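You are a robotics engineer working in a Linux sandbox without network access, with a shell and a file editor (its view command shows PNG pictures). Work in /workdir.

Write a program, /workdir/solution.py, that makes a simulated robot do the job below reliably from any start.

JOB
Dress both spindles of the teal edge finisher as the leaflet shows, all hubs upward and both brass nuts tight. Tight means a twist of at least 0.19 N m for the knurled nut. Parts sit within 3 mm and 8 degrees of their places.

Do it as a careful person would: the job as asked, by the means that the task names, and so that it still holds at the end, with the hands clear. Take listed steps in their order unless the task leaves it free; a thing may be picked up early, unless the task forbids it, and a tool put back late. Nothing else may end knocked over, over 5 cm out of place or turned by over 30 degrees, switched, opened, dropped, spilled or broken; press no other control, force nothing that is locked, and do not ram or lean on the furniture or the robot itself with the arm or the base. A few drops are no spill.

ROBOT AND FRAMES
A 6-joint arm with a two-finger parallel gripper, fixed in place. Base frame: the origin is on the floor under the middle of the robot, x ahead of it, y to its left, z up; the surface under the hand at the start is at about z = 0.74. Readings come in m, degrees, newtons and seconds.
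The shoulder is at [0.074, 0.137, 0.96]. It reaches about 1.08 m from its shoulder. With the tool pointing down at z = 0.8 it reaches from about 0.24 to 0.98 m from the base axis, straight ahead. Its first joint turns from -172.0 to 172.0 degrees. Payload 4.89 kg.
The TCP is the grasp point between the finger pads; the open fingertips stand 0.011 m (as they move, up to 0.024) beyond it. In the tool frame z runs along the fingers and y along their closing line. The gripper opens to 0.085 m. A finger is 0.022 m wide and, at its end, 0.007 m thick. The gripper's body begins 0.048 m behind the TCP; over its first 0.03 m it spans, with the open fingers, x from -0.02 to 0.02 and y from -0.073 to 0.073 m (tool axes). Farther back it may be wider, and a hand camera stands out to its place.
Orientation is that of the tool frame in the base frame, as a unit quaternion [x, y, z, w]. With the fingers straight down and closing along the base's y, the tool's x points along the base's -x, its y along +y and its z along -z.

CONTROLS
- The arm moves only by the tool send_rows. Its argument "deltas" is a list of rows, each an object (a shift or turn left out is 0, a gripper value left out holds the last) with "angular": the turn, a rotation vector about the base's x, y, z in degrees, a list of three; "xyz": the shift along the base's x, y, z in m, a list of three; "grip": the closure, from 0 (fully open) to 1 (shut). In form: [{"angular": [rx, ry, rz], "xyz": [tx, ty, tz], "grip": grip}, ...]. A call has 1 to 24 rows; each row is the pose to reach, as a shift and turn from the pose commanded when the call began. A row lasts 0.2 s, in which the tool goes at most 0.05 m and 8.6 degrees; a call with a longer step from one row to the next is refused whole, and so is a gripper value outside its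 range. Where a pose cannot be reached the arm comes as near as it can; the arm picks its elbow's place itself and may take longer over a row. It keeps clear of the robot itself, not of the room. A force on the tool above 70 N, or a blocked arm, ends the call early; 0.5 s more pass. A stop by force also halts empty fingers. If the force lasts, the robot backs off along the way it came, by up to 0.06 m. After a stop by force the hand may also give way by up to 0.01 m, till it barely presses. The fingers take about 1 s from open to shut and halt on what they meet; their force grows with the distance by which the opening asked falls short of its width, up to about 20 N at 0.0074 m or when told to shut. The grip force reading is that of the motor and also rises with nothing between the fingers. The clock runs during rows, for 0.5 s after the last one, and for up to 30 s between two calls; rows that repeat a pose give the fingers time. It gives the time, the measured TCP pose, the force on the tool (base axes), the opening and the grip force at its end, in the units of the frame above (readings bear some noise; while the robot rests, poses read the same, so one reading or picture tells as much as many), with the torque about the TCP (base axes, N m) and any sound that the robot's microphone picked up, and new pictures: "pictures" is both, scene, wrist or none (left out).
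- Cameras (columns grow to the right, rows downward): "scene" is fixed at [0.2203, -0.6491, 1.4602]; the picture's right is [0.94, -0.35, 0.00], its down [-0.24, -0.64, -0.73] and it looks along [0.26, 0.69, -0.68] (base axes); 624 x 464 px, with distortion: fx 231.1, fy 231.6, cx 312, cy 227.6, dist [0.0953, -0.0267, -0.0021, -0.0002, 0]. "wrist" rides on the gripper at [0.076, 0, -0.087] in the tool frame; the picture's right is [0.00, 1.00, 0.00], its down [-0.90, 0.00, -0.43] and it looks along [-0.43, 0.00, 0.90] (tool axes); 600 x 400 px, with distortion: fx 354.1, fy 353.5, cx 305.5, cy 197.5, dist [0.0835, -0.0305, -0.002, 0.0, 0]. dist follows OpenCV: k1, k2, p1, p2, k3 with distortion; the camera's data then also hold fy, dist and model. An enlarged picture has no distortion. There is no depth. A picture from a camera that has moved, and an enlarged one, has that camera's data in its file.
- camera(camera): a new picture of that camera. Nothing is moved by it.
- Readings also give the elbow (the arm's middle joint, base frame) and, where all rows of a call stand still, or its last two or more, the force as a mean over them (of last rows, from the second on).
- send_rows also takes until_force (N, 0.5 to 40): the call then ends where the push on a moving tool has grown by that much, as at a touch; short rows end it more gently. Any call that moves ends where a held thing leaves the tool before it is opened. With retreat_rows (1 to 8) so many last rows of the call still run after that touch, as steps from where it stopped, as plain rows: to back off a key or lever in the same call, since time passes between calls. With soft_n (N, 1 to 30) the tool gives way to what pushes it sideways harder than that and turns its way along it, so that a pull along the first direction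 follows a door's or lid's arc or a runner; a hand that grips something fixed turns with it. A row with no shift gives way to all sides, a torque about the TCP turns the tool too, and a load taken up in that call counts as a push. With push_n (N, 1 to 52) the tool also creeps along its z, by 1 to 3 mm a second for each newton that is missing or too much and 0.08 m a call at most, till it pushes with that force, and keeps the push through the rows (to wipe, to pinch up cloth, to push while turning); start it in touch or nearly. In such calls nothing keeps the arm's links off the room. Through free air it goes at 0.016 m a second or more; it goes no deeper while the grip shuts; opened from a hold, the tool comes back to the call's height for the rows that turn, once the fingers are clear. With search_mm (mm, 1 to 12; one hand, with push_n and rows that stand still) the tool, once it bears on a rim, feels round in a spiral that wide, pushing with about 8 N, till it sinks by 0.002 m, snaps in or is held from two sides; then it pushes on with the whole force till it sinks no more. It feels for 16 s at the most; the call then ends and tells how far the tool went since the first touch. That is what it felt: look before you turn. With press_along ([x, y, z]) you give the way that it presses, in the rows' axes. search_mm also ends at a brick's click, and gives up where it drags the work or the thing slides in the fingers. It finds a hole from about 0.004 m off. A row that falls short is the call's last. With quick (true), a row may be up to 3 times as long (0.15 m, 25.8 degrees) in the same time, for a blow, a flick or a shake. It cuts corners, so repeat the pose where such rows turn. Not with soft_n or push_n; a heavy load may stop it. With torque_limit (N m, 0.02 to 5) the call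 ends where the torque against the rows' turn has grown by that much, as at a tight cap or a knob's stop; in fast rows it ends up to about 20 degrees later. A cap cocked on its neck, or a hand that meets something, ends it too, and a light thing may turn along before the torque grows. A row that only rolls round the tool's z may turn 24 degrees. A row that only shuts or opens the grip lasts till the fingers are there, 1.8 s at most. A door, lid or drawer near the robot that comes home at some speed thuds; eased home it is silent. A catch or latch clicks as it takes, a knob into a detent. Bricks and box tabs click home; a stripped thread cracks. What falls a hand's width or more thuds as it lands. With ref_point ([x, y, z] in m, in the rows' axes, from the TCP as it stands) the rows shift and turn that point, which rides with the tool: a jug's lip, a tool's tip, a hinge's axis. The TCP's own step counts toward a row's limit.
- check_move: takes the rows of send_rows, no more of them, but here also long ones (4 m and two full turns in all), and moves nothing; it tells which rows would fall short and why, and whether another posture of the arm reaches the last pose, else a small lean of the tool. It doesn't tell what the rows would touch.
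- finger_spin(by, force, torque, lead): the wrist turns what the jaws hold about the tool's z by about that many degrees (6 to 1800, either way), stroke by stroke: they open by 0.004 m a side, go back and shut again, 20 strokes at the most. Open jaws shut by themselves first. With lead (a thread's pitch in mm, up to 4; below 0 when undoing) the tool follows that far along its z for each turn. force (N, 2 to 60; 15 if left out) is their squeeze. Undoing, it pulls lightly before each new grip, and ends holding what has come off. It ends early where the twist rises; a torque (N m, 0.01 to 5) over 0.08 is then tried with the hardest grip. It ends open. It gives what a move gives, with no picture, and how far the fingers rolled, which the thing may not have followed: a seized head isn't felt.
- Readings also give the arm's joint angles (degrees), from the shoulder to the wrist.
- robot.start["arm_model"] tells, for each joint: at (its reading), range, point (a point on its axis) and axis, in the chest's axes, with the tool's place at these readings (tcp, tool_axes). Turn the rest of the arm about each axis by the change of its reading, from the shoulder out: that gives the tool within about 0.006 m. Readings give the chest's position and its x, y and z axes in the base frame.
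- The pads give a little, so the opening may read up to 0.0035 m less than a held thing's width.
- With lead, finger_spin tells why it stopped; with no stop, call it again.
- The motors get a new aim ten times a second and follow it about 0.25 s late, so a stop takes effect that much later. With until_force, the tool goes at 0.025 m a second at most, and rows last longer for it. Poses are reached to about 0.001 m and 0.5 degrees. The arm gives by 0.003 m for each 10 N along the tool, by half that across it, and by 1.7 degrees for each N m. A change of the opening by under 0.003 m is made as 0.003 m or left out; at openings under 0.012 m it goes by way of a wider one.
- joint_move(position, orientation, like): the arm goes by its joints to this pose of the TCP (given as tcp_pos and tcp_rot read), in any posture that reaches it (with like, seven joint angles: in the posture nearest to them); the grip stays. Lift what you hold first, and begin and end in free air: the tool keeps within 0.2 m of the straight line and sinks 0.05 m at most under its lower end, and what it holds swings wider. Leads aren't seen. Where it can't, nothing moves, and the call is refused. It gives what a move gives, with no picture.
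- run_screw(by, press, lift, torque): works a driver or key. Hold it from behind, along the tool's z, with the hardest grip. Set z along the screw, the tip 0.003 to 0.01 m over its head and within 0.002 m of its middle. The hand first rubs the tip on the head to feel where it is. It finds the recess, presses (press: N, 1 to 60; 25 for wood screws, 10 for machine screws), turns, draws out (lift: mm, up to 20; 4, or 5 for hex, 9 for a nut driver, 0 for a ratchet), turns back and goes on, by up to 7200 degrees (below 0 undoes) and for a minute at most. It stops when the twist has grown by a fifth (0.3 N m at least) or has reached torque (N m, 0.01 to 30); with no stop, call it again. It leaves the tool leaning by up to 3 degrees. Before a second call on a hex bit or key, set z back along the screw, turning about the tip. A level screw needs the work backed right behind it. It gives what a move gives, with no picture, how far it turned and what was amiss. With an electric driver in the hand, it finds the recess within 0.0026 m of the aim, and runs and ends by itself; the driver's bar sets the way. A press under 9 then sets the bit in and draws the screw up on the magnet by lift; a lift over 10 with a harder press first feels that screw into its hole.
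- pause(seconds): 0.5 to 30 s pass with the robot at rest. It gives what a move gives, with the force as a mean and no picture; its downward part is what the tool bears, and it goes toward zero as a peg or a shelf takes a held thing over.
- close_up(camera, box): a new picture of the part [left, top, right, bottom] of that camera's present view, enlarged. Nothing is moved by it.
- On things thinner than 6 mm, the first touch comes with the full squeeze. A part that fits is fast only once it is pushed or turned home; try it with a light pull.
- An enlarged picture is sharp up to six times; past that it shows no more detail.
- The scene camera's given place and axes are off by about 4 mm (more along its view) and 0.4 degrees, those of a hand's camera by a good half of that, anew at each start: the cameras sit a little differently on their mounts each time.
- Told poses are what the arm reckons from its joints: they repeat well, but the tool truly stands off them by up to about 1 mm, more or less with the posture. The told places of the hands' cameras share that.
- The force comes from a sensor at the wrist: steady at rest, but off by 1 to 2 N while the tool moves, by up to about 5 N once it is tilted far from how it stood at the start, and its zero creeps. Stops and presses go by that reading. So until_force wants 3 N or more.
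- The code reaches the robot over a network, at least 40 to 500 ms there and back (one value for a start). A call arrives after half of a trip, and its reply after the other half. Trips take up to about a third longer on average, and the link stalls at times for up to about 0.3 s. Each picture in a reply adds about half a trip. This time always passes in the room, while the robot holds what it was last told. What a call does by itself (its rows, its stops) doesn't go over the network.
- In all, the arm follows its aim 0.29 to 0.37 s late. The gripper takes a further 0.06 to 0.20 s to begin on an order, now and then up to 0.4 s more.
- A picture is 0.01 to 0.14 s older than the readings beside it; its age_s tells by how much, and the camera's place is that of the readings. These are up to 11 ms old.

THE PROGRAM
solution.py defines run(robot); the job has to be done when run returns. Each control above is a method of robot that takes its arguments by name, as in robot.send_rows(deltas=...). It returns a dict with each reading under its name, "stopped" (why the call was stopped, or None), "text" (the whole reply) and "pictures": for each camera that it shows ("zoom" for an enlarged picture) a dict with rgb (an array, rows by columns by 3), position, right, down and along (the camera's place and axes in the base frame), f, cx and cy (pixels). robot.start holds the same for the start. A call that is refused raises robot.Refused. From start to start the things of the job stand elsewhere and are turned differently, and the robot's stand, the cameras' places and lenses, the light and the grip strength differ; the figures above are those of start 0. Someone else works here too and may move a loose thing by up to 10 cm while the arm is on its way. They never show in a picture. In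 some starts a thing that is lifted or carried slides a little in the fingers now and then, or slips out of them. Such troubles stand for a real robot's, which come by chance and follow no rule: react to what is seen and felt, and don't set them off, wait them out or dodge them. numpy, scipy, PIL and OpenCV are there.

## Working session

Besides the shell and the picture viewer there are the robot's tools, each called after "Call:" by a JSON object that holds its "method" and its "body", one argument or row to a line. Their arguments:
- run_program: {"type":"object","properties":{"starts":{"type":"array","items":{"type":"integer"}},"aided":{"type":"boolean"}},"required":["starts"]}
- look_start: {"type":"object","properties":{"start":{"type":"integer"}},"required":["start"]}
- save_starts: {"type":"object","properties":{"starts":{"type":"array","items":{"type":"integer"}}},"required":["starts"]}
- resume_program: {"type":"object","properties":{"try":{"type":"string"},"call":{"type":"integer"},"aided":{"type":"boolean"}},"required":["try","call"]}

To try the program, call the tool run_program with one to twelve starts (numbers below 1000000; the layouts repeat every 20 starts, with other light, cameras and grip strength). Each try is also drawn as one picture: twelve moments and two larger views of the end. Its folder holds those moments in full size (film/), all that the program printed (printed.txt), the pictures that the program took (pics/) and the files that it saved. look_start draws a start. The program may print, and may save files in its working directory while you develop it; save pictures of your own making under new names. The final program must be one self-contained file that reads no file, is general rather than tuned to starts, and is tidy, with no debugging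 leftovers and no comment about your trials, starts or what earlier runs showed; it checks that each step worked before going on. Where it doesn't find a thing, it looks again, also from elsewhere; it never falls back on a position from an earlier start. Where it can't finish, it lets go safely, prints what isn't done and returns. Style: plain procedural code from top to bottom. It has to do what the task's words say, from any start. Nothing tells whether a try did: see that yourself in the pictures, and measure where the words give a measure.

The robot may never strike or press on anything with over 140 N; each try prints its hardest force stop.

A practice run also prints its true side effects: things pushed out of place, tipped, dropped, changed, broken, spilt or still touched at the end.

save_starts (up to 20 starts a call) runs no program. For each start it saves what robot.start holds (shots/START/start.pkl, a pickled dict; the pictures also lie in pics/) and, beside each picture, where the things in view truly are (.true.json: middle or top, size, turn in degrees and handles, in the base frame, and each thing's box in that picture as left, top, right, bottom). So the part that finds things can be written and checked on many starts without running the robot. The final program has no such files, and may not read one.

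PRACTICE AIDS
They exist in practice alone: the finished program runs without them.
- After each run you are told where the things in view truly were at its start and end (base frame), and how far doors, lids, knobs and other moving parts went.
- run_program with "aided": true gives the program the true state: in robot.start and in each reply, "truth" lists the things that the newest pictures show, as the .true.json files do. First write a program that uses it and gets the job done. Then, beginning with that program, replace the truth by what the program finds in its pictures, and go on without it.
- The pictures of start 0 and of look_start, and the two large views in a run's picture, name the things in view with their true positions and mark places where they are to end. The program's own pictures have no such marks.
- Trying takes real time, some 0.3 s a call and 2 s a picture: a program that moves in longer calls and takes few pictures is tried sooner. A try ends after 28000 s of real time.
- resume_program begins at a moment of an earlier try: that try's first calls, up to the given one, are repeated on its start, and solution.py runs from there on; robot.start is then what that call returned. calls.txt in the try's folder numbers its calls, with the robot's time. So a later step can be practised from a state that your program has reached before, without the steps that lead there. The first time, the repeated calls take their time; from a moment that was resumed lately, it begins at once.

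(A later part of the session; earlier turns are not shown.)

View /workdir/dev/m_scene0.png

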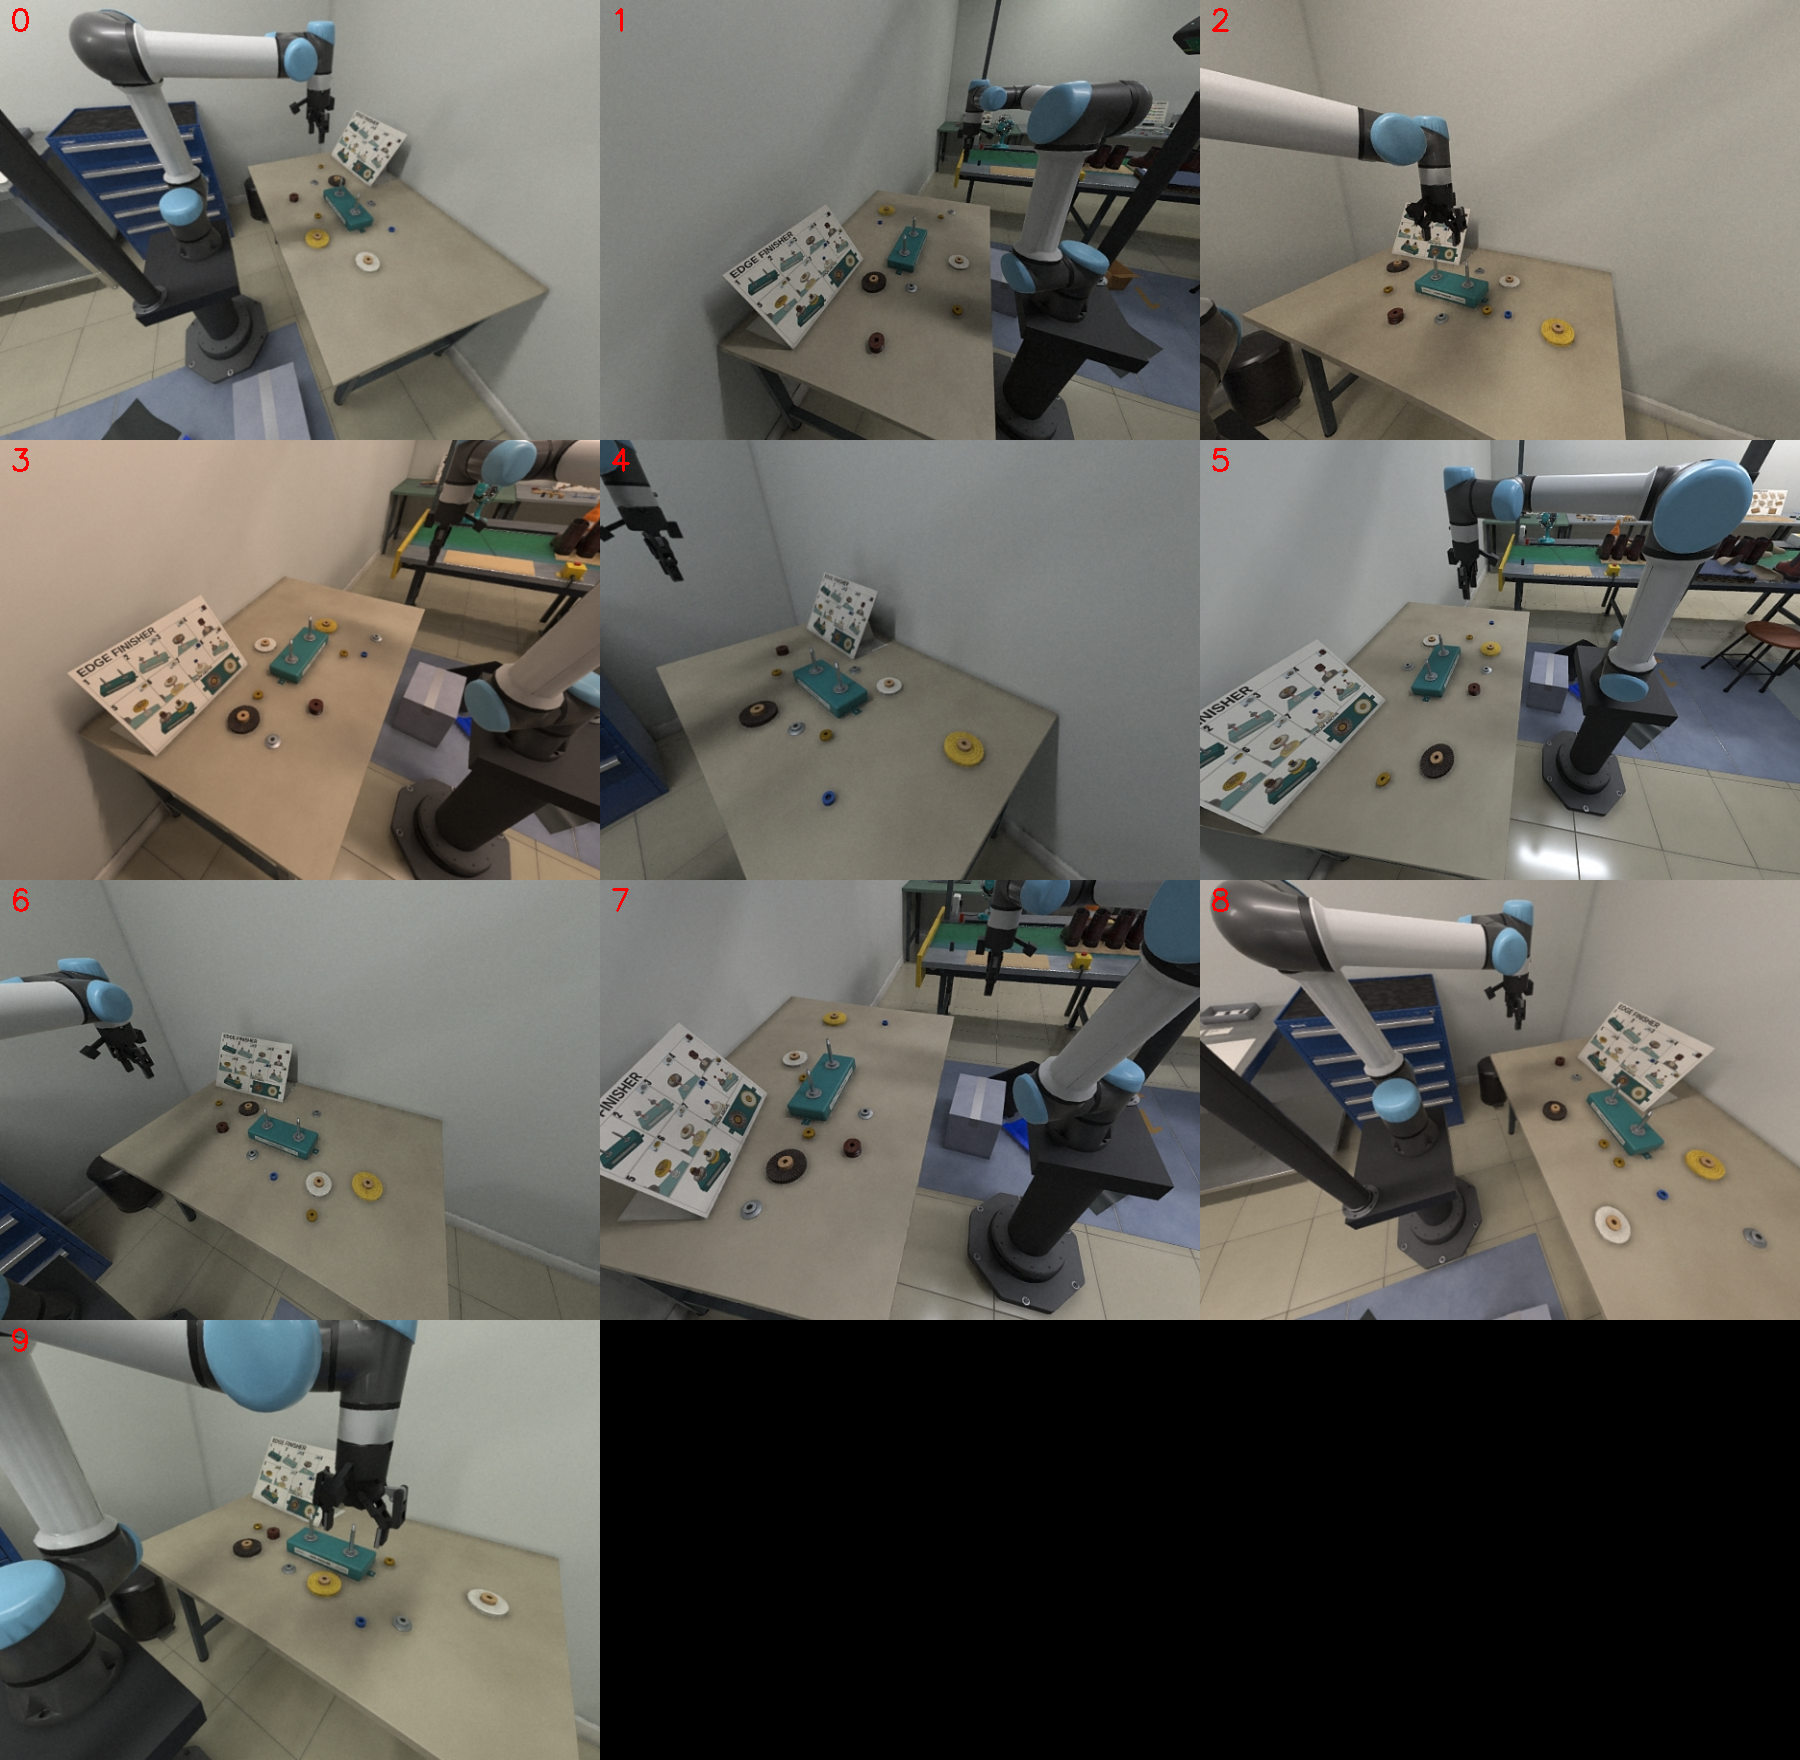

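View /workdir/dev/m_scene1.png

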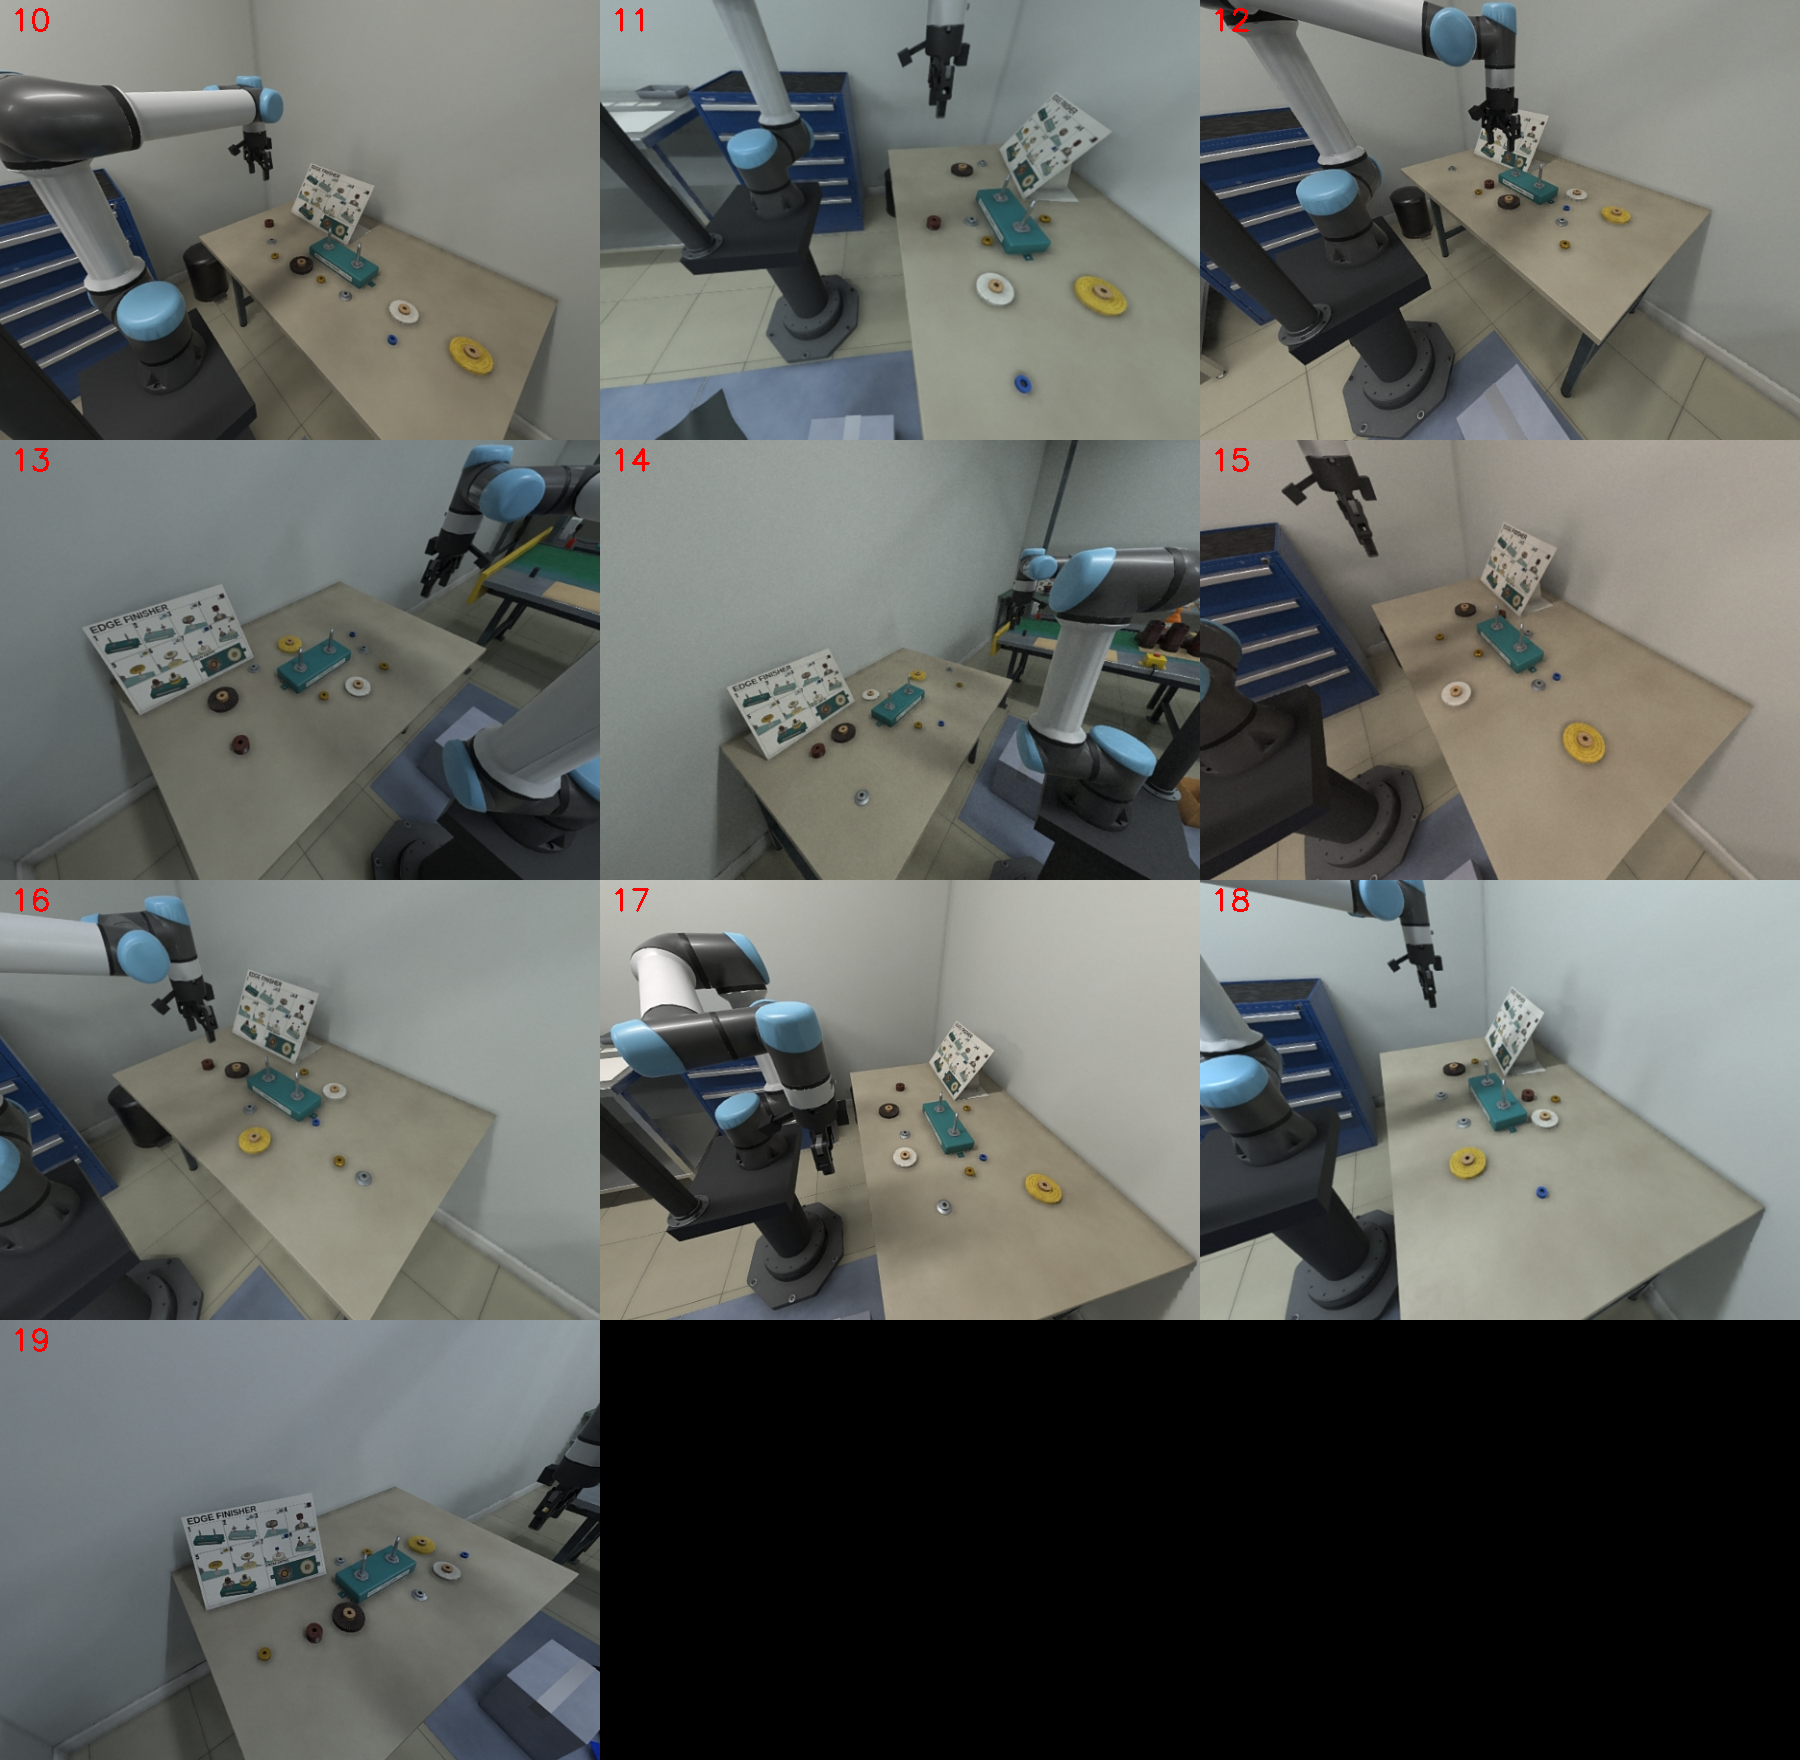

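```bash
cd /workdir; python3 - <<'E'
import json,numpy as np
for s in range(20):
    th={}
    for c in ['scene','wrist']:
        for t in json.load(open(f'shots/{s}/pics/000_{c}.true.json'))['things']:
            th[(t['name'],tuple(t['centre']))]=t
    print(s,len(th),' | '.join(f"{k[0].split()[0][:5]} {k[1][0]:.2f},{k[1][1]:.2f},{k[1][2]:.3f} r{np.hypot(*k[1][:2]):.2f}" + (f" tilt{t['tilt']}" if t['tilt'] else '') for k,t in sorted(th.items())))
print(set((t['name'],tuple(t['size'])) for t in th.values()))
E
cat > solution.py <<'E'
import numpy as np, pickle
from scipy.spatial.transform import Rotation as R
def run(robot):
    s=robot.start
    print([ (t['name'],t['centre']) for t in s.get('truth',[])] if isinstance(s.get('truth'),list) else s.get('truth'))
    def go(p,q):
        try:
            r=robot.joint_move(position=list(p),orientation=list(q))
            print(r['text'])
        except robot.Refused as e:
            print('refused',e)
    down=R.from_quat([0,1,0,0])
    go([0.62,0.33,1.05],(R.from_euler('y',-30,degrees=True)*down).as_quat())
    r=robot.camera(camera='wrist')
    r=robot.close_up(camera='wrist',box=[100,0,500,267])
    r=robot.close_up(camera='wrist',box=[150,0,350,133])
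    print(r['text'], {k:v for k,v in r['pictures']['zoom'].items() if k!='rgb'})
E
```

```text
0 9 brist 0.79,0.29,0.755 r0.84 | cotto 0.51,-0.08,0.754 r0.52 | felt 0.64,-0.26,0.753 r0.69 | groov 0.51,0.22,0.754 r0.55 | knurl 0.57,0.05,0.748 r0.57 | knurl 0.77,0.47,0.748 r0.90 | space 0.84,-0.14,0.746 r0.85 | steel 0.67,0.33,0.747 r0.75 | steel 0.86,0.05,0.747 r0.86
1 9 brist 0.69,0.09,0.755 r0.70 | cotto 0.86,-0.47,0.754 r0.98 | felt 0.38,-0.14,0.753 r0.41 | groov 0.58,0.30,0.754 r0.66 | knurl 0.36,0.11,0.748 r0.38 | knurl 0.52,-0.50,0.748 r0.72 | space 0.84,-0.33,0.746 r0.91 | steel 0.47,-0.59,0.747 r0.75 | steel 0.54,0.06,0.747 r0.55
2 9 brist 0.79,0.36,0.755 r0.86 | cotto 0.67,-0.43,0.754 r0.79 | felt 0.87,-0.19,0.753 r0.89 | groov 0.52,0.09,0.754 r0.52 | knurl 0.62,0.24,0.748 r0.67 | knurl 0.66,-0.19,0.748 r0.69 | space 0.68,-0.26,0.746 r0.72 | steel 0.57,-0.06,0.747 r0.58 | steel 0.90,-0.03,0.747 r0.90
3 9 brist 0.79,0.30,0.755 r0.84 | cotto 0.76,-0.29,0.754 r0.81 | felt 0.93,-0.04,0.753 r0.93 | groov 0.60,0.15,0.754 r0.62 | knurl 0.62,-0.14,0.748 r0.64 | knurl 0.80,0.20,0.748 r0.82 | space 0.55,-0.18,0.746 r0.58 | steel 0.54,-0.31,0.747 r0.62 | steel 0.67,0.32,0.747 r0.74
4 9 brist 0.51,0.05,0.755 r0.51 | cotto 0.83,-0.47,0.754 r0.95 | felt 0.87,-0.14,0.753 r0.88 | groov 0.72,0.37,0.754 r0.81 | knurl 0.60,-0.17,0.748 r0.62 | knurl 0.64,0.23,0.748 r0.67 | space 0.51,-0.32,0.746 r0.60 | steel 0.56,-0.08,0.747 r0.56 | steel 0.85,0.04,0.747 r0.85
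5 9 brist 0.64,0.37,0.755 r0.74 | cotto 0.57,-0.19,0.754 r0.60 | felt 0.88,-0.21,0.753 r0.91 | groov 0.59,0.09,0.754 r0.60 | knurl 0.70,-0.27,0.748 r0.75 | knurl 0.77,0.45,0.748 r0.89 | space 0.61,-0.43,0.746 r0.74 | steel 0.56,-0.04,0.747 r0.57 | steel 0.92,-0.01,0.747 r0.92
6 9 brist 0.86,0.10,0.755 r0.87 | cotto 0.70,-0.52,0.754 r0.87 | felt 0.64,-0.37,0.753 r0.74 | groov 0.70,0.12,0.754 r0.71 | knurl 0.53,-0.39,0.748 r0.66 | knurl 0.83,0.26,0.748 r0.87 | space 0.59,-0.21,0.746 r0.63 | steel 0.64,-0.08,0.747 r0.65 | steel 0.98,-0.21,0.747 r1.01
7 9 brist 0.79,0.26,0.755 r0.83 | cotto 0.96,-0.49,0.754 r1.07 | felt 0.99,-0.18,0.753 r1.01 | groov 0.64,0.17,0.754 r0.67 | knurl 0.79,0.15,0.748 r0.80 | knurl 0.91,-0.08,0.748 r0.91 | space 0.73,-0.51,0.746 r0.89 | steel 0.65,0.03,0.747 r0.65 | steel 0.82,0.38,0.747 r0.90
8 9 brist 0.60,0.02,0.755 r0.60 | cotto 0.96,-0.33,0.754 r1.02 | felt 0.57,-0.41,0.753 r0.70 | groov 0.77,0.32,0.754 r0.83 | knurl 0.70,-0.17,0.748 r0.72 | knurl 0.71,-0.25,0.748 r0.75 | space 0.76,-0.37,0.746 r0.85 | steel 0.80,0.19,0.747 r0.82 | steel 0.91,-0.53,0.747 r1.05
9 9 brist 0.59,0.11,0.755 r0.60 | cotto 0.59,-0.21,0.754 r0.62 | felt 0.78,-0.59,0.753 r0.98 | groov 0.71,0.09,0.754 r0.72 | knurl 0.72,0.18,0.748 r0.74 | knurl 0.80,-0.33,0.748 r0.86 | space 0.52,-0.35,0.746 r0.63 | steel 0.58,-0.44,0.747 r0.73 | steel 0.59,-0.08,0.747 r0.59
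10 9 brist 0.58,0.10,0.755 r0.59 | cotto 0.70,-0.48,0.754 r0.85 | felt 0.69,-0.29,0.753 r0.75 | groov 0.67,0.45,0.754 r0.81 | knurl 0.53,0.22,0.748 r0.57 | knurl 0.58,-0.01,0.748 r0.58 | space 0.57,-0.32,0.746 r0.66 | steel 0.59,0.33,0.747 r0.67 | steel 0.60,-0.12,0.747 r0.61
11 9 brist 0.77,0.25,0.755 r0.81 | cotto 0.92,-0.38,0.754 r1.00 | felt 0.68,-0.35,0.753 r0.76 | groov 0.57,-0.09,0.754 r0.58 | knurl 0.72,-0.18,0.748 r0.74 | knurl 0.95,-0.10,0.748 r0.95 | space 0.65,-0.55,0.746 r0.85 | steel 0.70,-0.08,0.747 r0.71 | steel 0.88,0.30,0.747 r0.93
12 9 brist 0.62,-0.04,0.755 r0.62 | cotto 0.88,-0.38,0.754 r0.95 | felt 0.89,-0.19,0.753 r0.91 | groov 0.65,0.13,0.754 r0.66 | knurl 0.57,0.11,0.748 r0.58 | knurl 0.58,-0.36,0.748 r0.69 | space 0.77,-0.23,0.746 r0.81 | steel 0.61,0.42,0.747 r0.74 | steel 0.69,-0.27,0.747 r0.74
13 9 brist 0.81,0.34,0.755 r0.88 | cotto 0.89,-0.01,0.754 r0.89 | felt 0.54,-0.04,0.753 r0.55 | groov 0.62,0.39,0.754 r0.73 | knurl 0.55,-0.20,0.748 r0.58 | knurl 0.59,0.08,0.748 r0.60 | space 0.76,-0.26,0.746 r0.80 | steel 0.66,-0.23,0.747 r0.70 | steel 0.87,0.18,0.747 r0.89
14 9 brist 0.85,0.23,0.755 r0.88 | cotto 0.86,-0.35,0.754 r0.92 | felt 0.94,-0.03,0.753 r0.94 | groov 0.85,0.35,0.754 r0.92 | knurl 0.61,-0.40,0.748 r0.73 | knurl 0.62,0.01,0.748 r0.62 | space 0.55,-0.07,0.746 r0.55 | steel 0.59,0.36,0.747 r0.70 | steel 0.74,-0.53,0.747 r0.91
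15 9 brist 0.74,0.31,0.755 r0.81 | cotto 0.71,-0.42,0.754 r0.82 | felt 0.50,-0.10,0.753 r0.51 | groov 0.85,0.18,0.754 r0.87 | knurl 0.57,0.19,0.748 r0.60 | knurl 0.65,0.02,0.748 r0.65 | space 0.81,-0.22,0.746 r0.84 | steel 0.74,-0.21,0.747 r0.77 | steel 0.88,0.02,0.747 r0.88
16 9 brist 0.75,0.20,0.755 r0.78 | cotto 0.55,-0.14,0.754 r0.57 | felt 0.92,-0.18,0.753 r0.93 | groov 0.69,0.32,0.754 r0.76 | knurl 0.67,-0.39,0.748 r0.77 | knurl 0.93,-0.01,0.748 r0.93 | space 0.75,-0.23,0.746 r0.78 | steel 0.64,-0.01,0.747 r0.64 | steel 0.68,-0.47,0.747 r0.82
17 9 brist 0.55,0.17,0.755 r0.58 | cotto 0.96,-0.34,0.754 r1.02 | felt 0.55,-0.11,0.753 r0.56 | groov 0.65,0.35,0.754 r0.74 | knurl 0.76,-0.23,0.748 r0.79 | knurl 0.92,0.09,0.748 r0.93 | space 0.84,-0.19,0.746 r0.86 | steel 0.59,0.01,0.747 r0.59 | steel 0.62,-0.32,0.747 r0.70
18 9 brist 0.59,0.29,0.755 r0.66 | cotto 0.49,-0.22,0.754 r0.54 | felt 0.79,-0.15,0.753 r0.80 | groov 0.80,-0.02,0.754 r0.80 | knurl 0.70,0.33,0.748 r0.77 | knurl 0.88,-0.07,0.748 r0.89 | space 0.64,-0.38,0.746 r0.74 | steel 0.49,0.13,0.747 r0.51 | steel 0.53,-0.06,0.747 r0.53
19 9 brist 0.74,0.10,0.755 r0.74 | cotto 0.84,-0.38,0.754 r0.92 | felt 0.69,-0.33,0.753 r0.77 | groov 0.75,0.22,0.754 r0.78 | knurl 0.77,0.37,0.748 r0.86 | knurl 0.92,-0.16,0.748 r0.94 | space 0.71,-0.46,0.746 r0.85 | steel 0.68,-0.16,0.747 r0.70 | steel 0.94,-0.05,0.747 r0.95
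{('spacer', (0.026, 0.026, 0.012)), ('knurled nut', (0.034, 0.034, 0.016)), ('bristle wheel', (0.1, 0.1, 0.03)), ('grooved burnisher', (0.048, 0.048, 0.028)), ('steel flange', (0.048, 0.048, 0.014)), ('felt wheel', (0.09, 0.09, 0.026)), ('cotton wheel', (0.1, 0.1, 0.028))}
```

Call:
{"method": "run_program", "body": {
  "starts": [0],
  "aided": true
}}

```text
start 0: the program ran to its end; ended at 2 s after 4 calls; force stops 0; side effects: none; picture: runs/003_start0/film.png
truly, at the start (base frame, m): steel flange middle [0.669, 0.329, 0.747], turned 99.0 degrees; bristle wheel middle [0.793, 0.29, 0.755], turned 97.0 degrees; grooved burnisher middle [0.508, 0.22, 0.754], turned -126.0 degrees; steel flange middle [0.862, 0.05, 0.747], turned 63.0 degrees; cotton wheel middle [0.509, -0.079, 0.754], turned 144.0 degrees; felt wheel middle [0.64, -0.257, 0.753], turned 19.0 degrees; spacer middle [0.839, -0.142, 0.746], turned -151.0 degrees; knurled nut middle [0.774, 0.468, 0.748], turned -72.0 degrees; knurled nut middle [0.57, 0.051, 0.748], turned 68.0 degrees
truly, at the end (base frame, m): steel flange middle [0.669, 0.329, 0.747], turned 99.0 degrees; bristle wheel middle [0.793, 0.29, 0.755], turned 97.0 degrees; grooved burnisher middle [0.508, 0.22, 0.754], turned -126.0 degrees; steel flange middle [0.862, 0.05, 0.747], turned 63.0 degrees; cotton wheel middle [0.509, -0.079, 0.754], turned 144.0 degrees; felt wheel middle [0.64, -0.257, 0.753], turned 19.0 degrees; spacer middle [0.839, -0.142, 0.746], turned -151.0 degrees; knurled nut middle [0.774, 0.468, 0.748], turned -72.0 degrees; knurled nut middle [0.57, 0.051, 0.748], turned 68.0 degrees
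[('steel flange', [0.669, 0.329, 0.747]), ('bristle wheel', [0.793, 0.29, 0.755]), ('grooved burnisher', [0.508, 0.22, 0.754]), ('steel flange', [0.862, 0.05, 0.747]), ('cotton wheel', [0.509, -0.079, 0.754]), ('felt wheel', [0.64, -0.257, 0.753]), ('spacer', [0.839, -0.142, 0.746]), ('knurled nut', [0.774, 0.468, 0.748]), ('knurled nut', [0.57, 0.051, 0.748])]
t: 1.9
tcp_pos: [0.6203, 0.3298, 1.0499]
tcp_rot: [-0.002, 0.966, -0.001, 0.259]
contact_force: [-0.6, -0.8, -1.2]
wrist_torque: [0.12, -0.23, -0.03]
gripper_width: 0.0852
grasp_force: 0.1
joint angles: [22.8, 12.0, 0.0, 102.6, 142.6, 101.2, 19.8]
elbow: [0.1381, 0.0411, 1.3761]
chest position: [-0.0001, -0.0, 0.9599]
chest axes: [[1.0, 0.0001, 0.0], [-0.0001, 1.0, 0.0], [0.0, 0.0, 1.0]]
3.04 times; it has an f, cx and cy of its own {'position': array([0.5114, 0.329 , 1.0871]), 'right': array([-0.003,  1.   , -0.001]), 'down': array([0.5661, 0.0025, 0.8244]), 'along': array([ 0.8244,  0.0019, -0.5661]), 'f': 1077.9, 'cx': 465.0, 'cy': 587.6, 'age_s': 0.047}
```

```bash
cd /workdir; ls -R runs/003_start0; cat runs/003_start0/calls.txt
```

```text
runs/003_start0:
calls.txt
film
film.png
pics
printed.txt
solution.py

runs/003_start0/film:
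00_0s.png
01_0s.png
02_0s.png
03_0s.png
04_0s.png
05_0s.png
06_2s.png
07_2s.png
08_2s.png
09_2s.png
10_2s.png
11_2s.png

runs/003_start0/pics:
000_scene.json
000_scene.png
000_wrist.json
000_wrist.png
002_wrist.json
002_wrist.png
003_zoom.json
003_zoom.png
004_zoom.json
004_zoom.png
1 1.9 s joint_move
2 1.9 s camera
3 2.0 s close_up
4 2.1 s close_up
```

View /workdir/runs/003_start0/film.png

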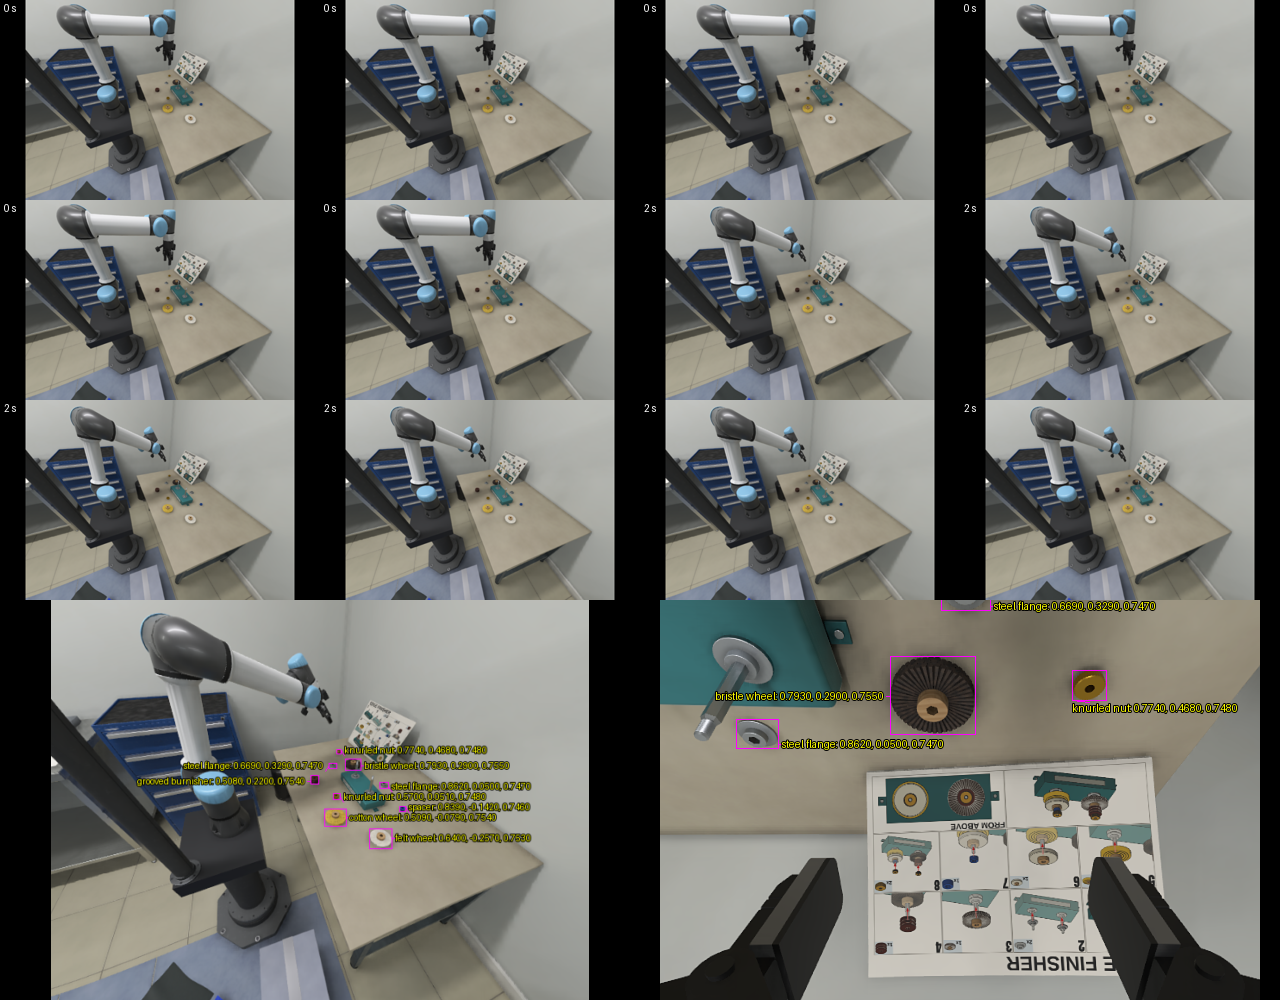

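```bash
cd /workdir; cat > solution.py <<'E'
import numpy as np, pickle
from scipy.spatial.transform import Rotation as R
def run(robot):
    def go(p,q):
        try:
            r=robot.joint_move(position=list(p),orientation=list(q))
            print(r['text'])
        except robot.Refused as e:
            print('refused',e)
    down=R.from_quat([0,1,0,0])
    go([0.70,0.37,1.05],(R.from_euler('y',-45,degrees=True)*down).as_quat())
    r=robot.camera(camera='wrist')
    r=robot.close_up(camera='wrist',box=[100,20,500,287])
    for b in ([100,20,310,160],[290,20,500,160],[100,140,310,280],[290,140,500,280]):
        robot.close_up(camera='wrist',box=b)
    go([0.62,0.08,0.92],(R.from_euler('y',-35,degrees=True)*down).as_quat())
    r=robot.camera(camera='wrist')
    robot.close_up(camera='wrist',box=[100,50,300,250])
    robot.close_up(camera='wrist',box=[300,50,500,250])
E
```

```text
(no output)
```

Call:
{"method": "run_program", "body": {
  "starts": [0]
}}

```text
start 0: the program ran to its end; ended at 5 s after 11 calls; force stops 0; side effects: none; picture: runs/004_start0/film.png
truly, at the start (base frame, m): steel flange middle [0.669, 0.329, 0.747], turned 99.0 degrees; bristle wheel middle [0.793, 0.29, 0.755], turned 97.0 degrees; grooved burnisher middle [0.508, 0.22, 0.754], turned -126.0 degrees; steel flange middle [0.862, 0.05, 0.747], turned 63.0 degrees; cotton wheel middle [0.509, -0.079, 0.754], turned 144.0 degrees; felt wheel middle [0.64, -0.257, 0.753], turned 19.0 degrees; spacer middle [0.839, -0.142, 0.746], turned -151.0 degrees; knurled nut middle [0.774, 0.468, 0.748], turned -72.0 degrees; knurled nut middle [0.57, 0.051, 0.748], turned 68.0 degrees
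truly, at the end (base frame, m): steel flange middle [0.669, 0.329, 0.747], turned 99.0 degrees; bristle wheel middle [0.793, 0.29, 0.755], turned 97.0 degrees; grooved burnisher middle [0.508, 0.22, 0.754], turned -126.0 degrees; steel flange middle [0.862, 0.05, 0.747], turned 63.0 degrees; cotton wheel middle [0.509, -0.079, 0.754], turned 144.0 degrees; felt wheel middle [0.64, -0.257, 0.753], turned 19.0 degrees; spacer middle [0.839, -0.142, 0.746], turned -151.0 degrees; knurled nut middle [0.57, 0.051, 0.748], turned 68.0 degrees
t: 2.3
tcp_pos: [0.6998, 0.3702, 1.0499]
tcp_rot: [-0.001, 0.925, 0.0, 0.381]
contact_force: [-0.6, -1.1, -1.1]
wrist_torque: [0.14, -0.27, 0.01]
gripper_width: 0.0852
grasp_force: 0.1
joint angles: [25.3, 23.3, 0.0, 96.5, 161.7, 107.6, 18.5]
elbow: [0.2091, 0.0781, 1.3501]
chest position: [-0.0001, 0.0001, 0.9599]
chest axes: [[1.0, 0.0001, 0.0], [-0.0001, 1.0, 0.0], [0.0, 0.0, 1.0]]
t: 5.2
tcp_pos: [0.6202, 0.0806, 0.9203]
tcp_rot: [0.001, 0.953, 0.0, 0.302]
contact_force: [-0.4, -0.4, -0.8]
wrist_torque: [0.09, -0.21, -0.04]
gripper_width: 0.0852
grasp_force: 0.0
joint angles: [-7.4, 12.3, 0.0, 130.9, 178.2, 85.8, -5.9]
elbow: [0.1511, -0.005, 1.375]
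chest position: [-0.0001, -0.0, 0.9599]
chest axes: [[1.0, 0.0, 0.0], [0.0, 1.0, 0.0], [0.0, 0.0, 1.0]]
```

```bash
cd /workdir; ls runs/004_start0/pics; python3 - <<'E'
import cv2,glob
for f in sorted(glob.glob('runs/004_start0/pics/*zoom.png')):
    im=cv2.imread(f); print(f,im.shape)
    cv2.imwrite('dev/'+f.split('/')[-1],im[::-1,::-1])
E
```

```text
000_scene.json
000_scene.png
000_wrist.json
000_wrist.png
002_wrist.json
002_wrist.png
003_zoom.json
003_zoom.png
004_zoom.json
004_zoom.png
005_zoom.json
005_zoom.png
006_zoom.json
006_zoom.png
007_zoom.json
007_zoom.png
010_wrist.json
010_wrist.png
011_zoom.json
011_zoom.png
012_zoom.json
012_zoom.png
runs/004_start0/pics/003_zoom.png (396, 600, 3)
runs/004_start0/pics/004_zoom.png (396, 600, 3)
runs/004_start0/pics/005_zoom.png (396, 600, 3)
runs/004_start0/pics/006_zoom.png (396, 600, 3)
runs/004_start0/pics/007_zoom.png (396, 600, 3)
runs/004_start0/pics/011_zoom.png (396, 600, 3)
runs/004_start0/pics/012_zoom.png (396, 600, 3)
```

View /workdir/dev/003_zoom.png

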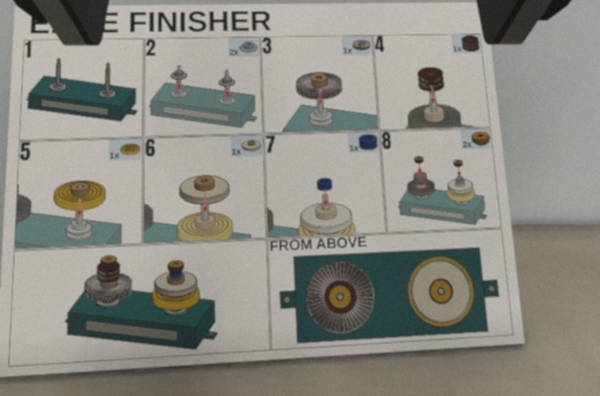

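```bash
cd /workdir; python3 - <<'E'
import cv2,numpy as np
a=[cv2.resize(cv2.imread(f'dev/{i:03d}_zoom.png'),None,fx=1.5,fy=1.5,interpolation=cv2.INTER_CUBIC) for i in (7,6,5,4)]
cv2.imwrite('dev/leaf.png',np.vstack([np.hstack(a[:2]),np.hstack(a[2:])]))
a=[cv2.imread(f'runs/004_start0/pics/{i}.png')[::-1,::-1] for i in ('010_wrist','011_zoom','012_zoom')]
cv2.imwrite('dev/sp.png',np.vstack([x[:396] for x in a]))
E
```

```text
(no output)
```

View /workdir/dev/leaf.png

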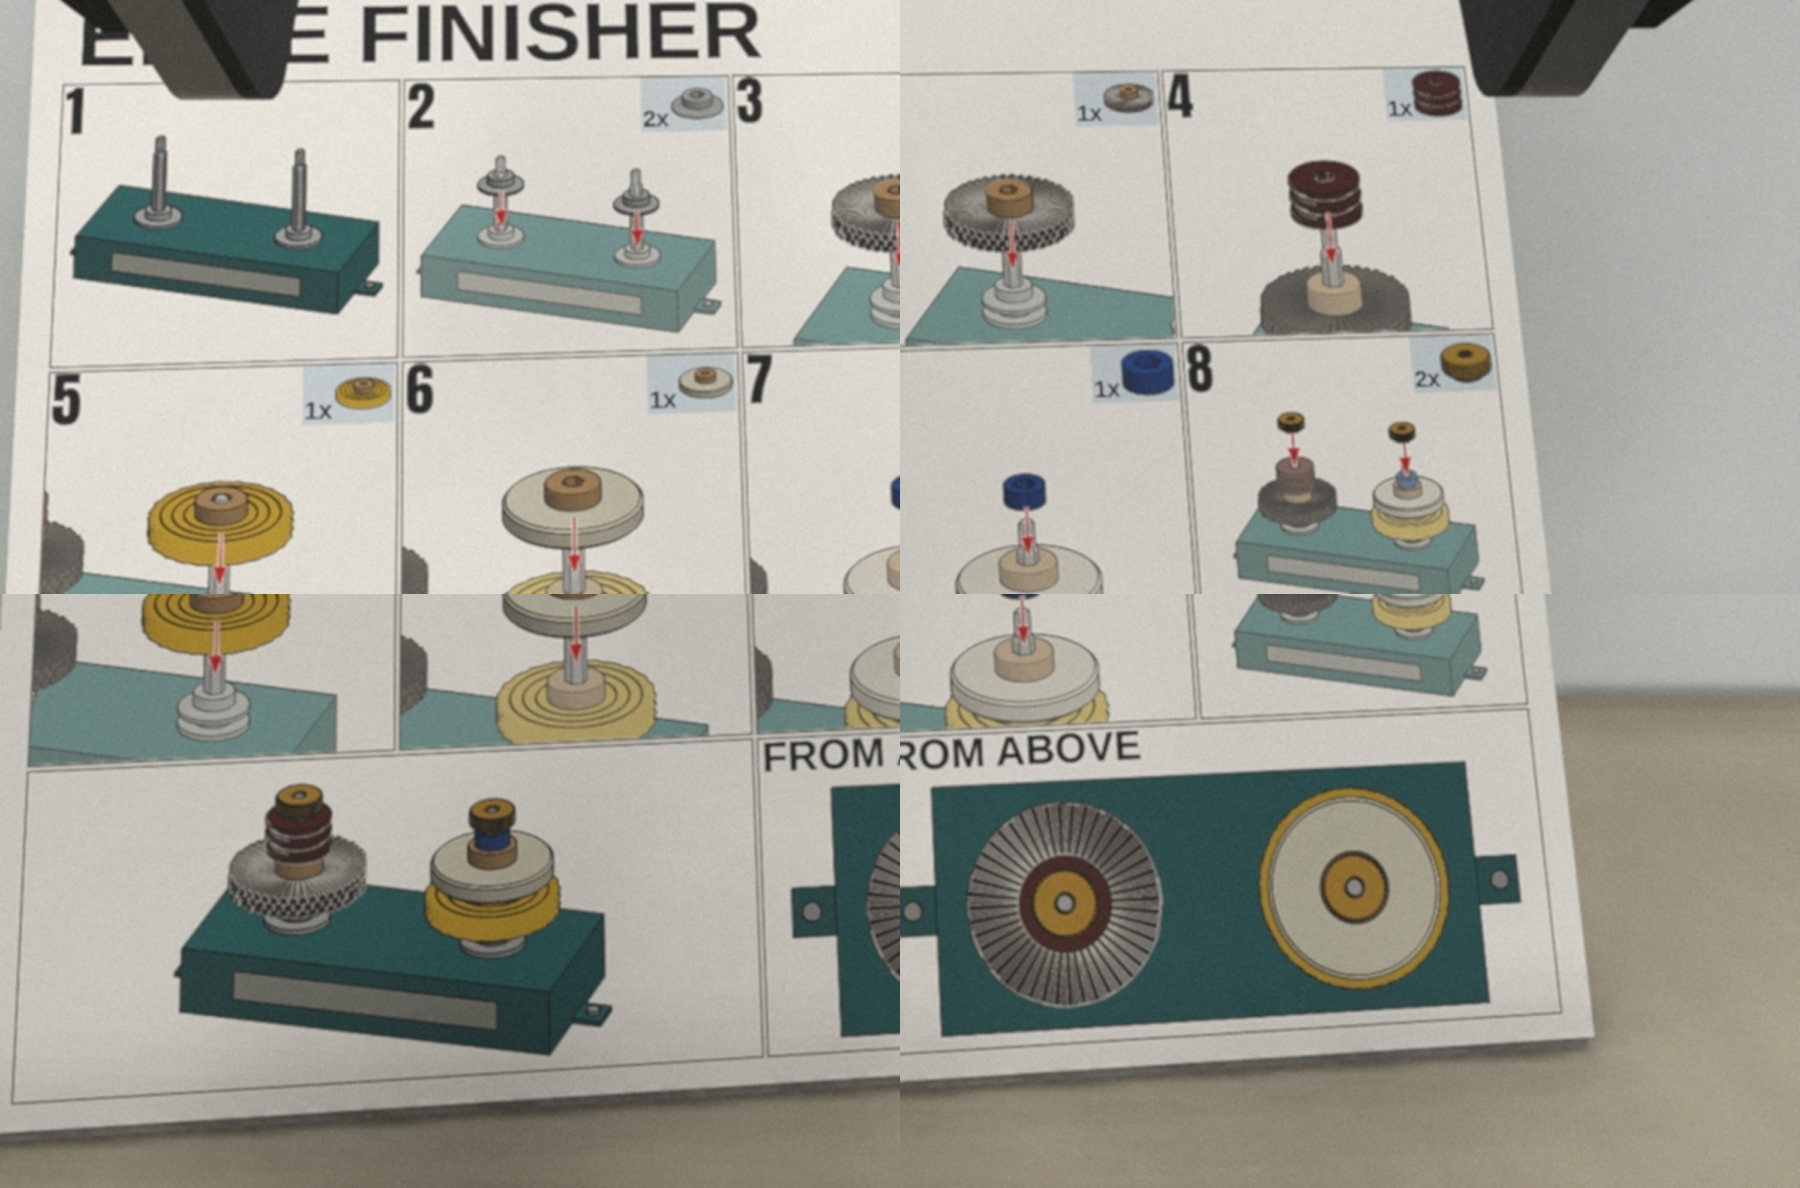

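View /workdir/dev/sp.png

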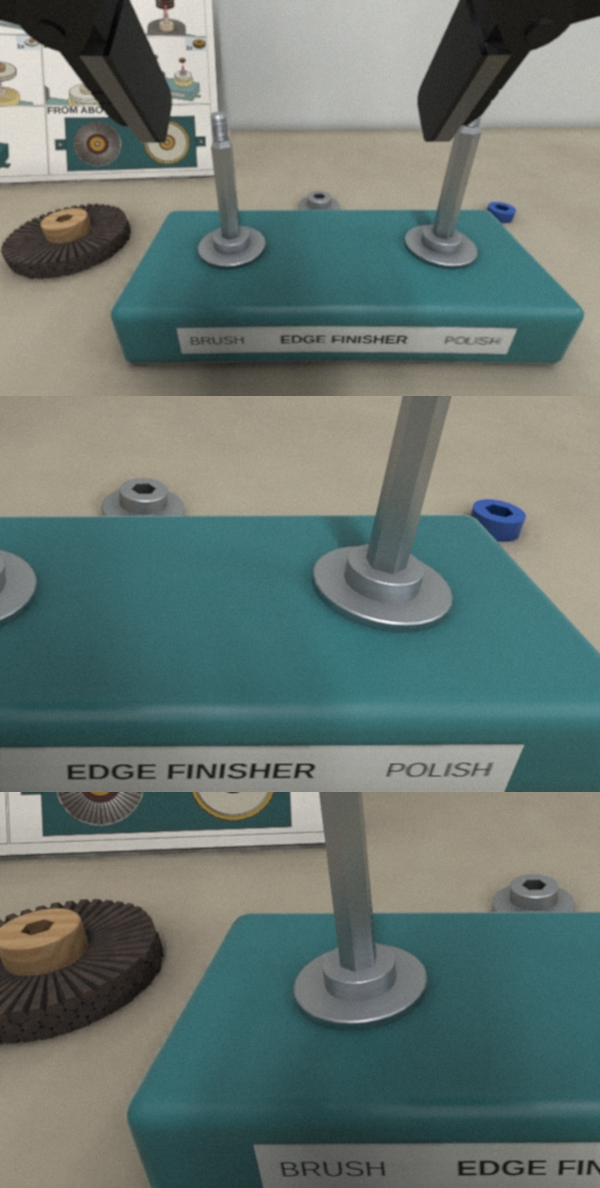

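```bash
cd /workdir; cat > dev/lib0.py <<'E'
import numpy as np, pickle
from scipy.spatial.transform import Rotation as R
DOWN=R.from_quat([0,1,0,0])
S={}
def pose():
    return np.array(S['r']['tcp_pos']),R.from_quat(S['r']['tcp_rot'])
def ori(yaw,tilt=0):
    return R.from_euler('z',yaw,degrees=True)*R.from_euler('y',-tilt,degrees=True)*DOWN
def move(robot,p,q,grip=None,step=0.04,**kw):
    p0,q0=pose()
    d=np.array(p)-p0; rv=np.degrees((q*q0.inv()).as_rotvec())
    n=int(max(1,np.ceil(np.linalg.norm(d)/step),np.ceil(np.linalg.norm(rv)/8)))
    if n>22:
        move(robot,p0+d/2,R.from_rotvec(np.radians(rv/2))*q0,grip,step); return move(robot,p,q,grip,step,**kw)
    rows=[{'xyz':list(d*(i+1)/n),'angular':list(rv*(i+1)/n)} for i in range(n)]
    if grip is not None:
        for r in rows: r['grip']=grip
    if 'until_force' not in kw: rows.append(dict(rows[-1]))
    S['r']=robot.send_rows(deltas=rows,**kw)
    return S['r']
def camera_pose():
    p,q=pose(); M=q.as_matrix()
    return dict(position=p+M@[0.076,0,-0.087],right=M@[0,1,0],down=M@[-0.9025,0,-0.4305],along=M@[-0.4305,0,0.9025],f=354.1,cx=305.5,cy=197.5)
def proj(c,P):
    d=np.array(P)-c['position']; z=d@c['along']
    x,y=d@c['right']/z,d@c['down']/z
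    r2=x*x+y*y; k=1+0.0835*r2-0.0305*r2*r2
    return np.array([c['cx']+c['f']*x*k,c['cy']+c['f']*y*k])
def zoom(robot,P,w=100):
    u,v=proj(camera_pose(),P); h=w*2/3
    u=np.clip(u,w/2,600-w/2); v=np.clip(v,h/2,400-h/2)
    return robot.close_up(camera='wrist',box=[int(u-w/2),int(v-h/2),int(u+w/2),int(v+h/2)])['pictures']['zoom']
def short(r):
    return ' '.join(f"{k}={r[k]}" for k in ['t','tcp_pos','tcp_rot','contact_force','wrist_torque','gripper_width','grasp_force','stopped'])
E
cat dev/lib0.py > solution.py; cat >> solution.py <<'E'
def run(robot):
    S['r']=robot.start
    parts=[[0.669, 0.329, 0.754],[0.793, 0.29, 0.77],[0.508, 0.22, 0.768],[0.509, -0.079, 0.768],[0.64, -0.257, 0.766],[0.839, -0.142, 0.752],[0.57, 0.051, 0.756]]
    for P in parts:
        P=np.array(P)
        move(robot,[P[0]+0.05,P[1],0.96],ori(0))
        r=move(robot,[P[0]+0.05,P[1],0.90],ori(0))
        print(short(r))
        zoom(robot,P,100)
        move(robot,[P[0]+0.05,P[1],0.96],ori(0))
    for P in ([0.69,0.158,0.89],[0.69,0.0,0.89]):
        P=np.array(P)
        for yaw in (-60,0,60):
            r=move(robot,P+[0,0,0.05],ori(yaw))
            print(short(r))
            robot.camera(camera='wrist')
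            zoom(robot,P,150)
        r=move(robot,P+[0.06,0,0.05],ori(0))
        zoom(robot,P,150)
E
```

```text
(no output)
```

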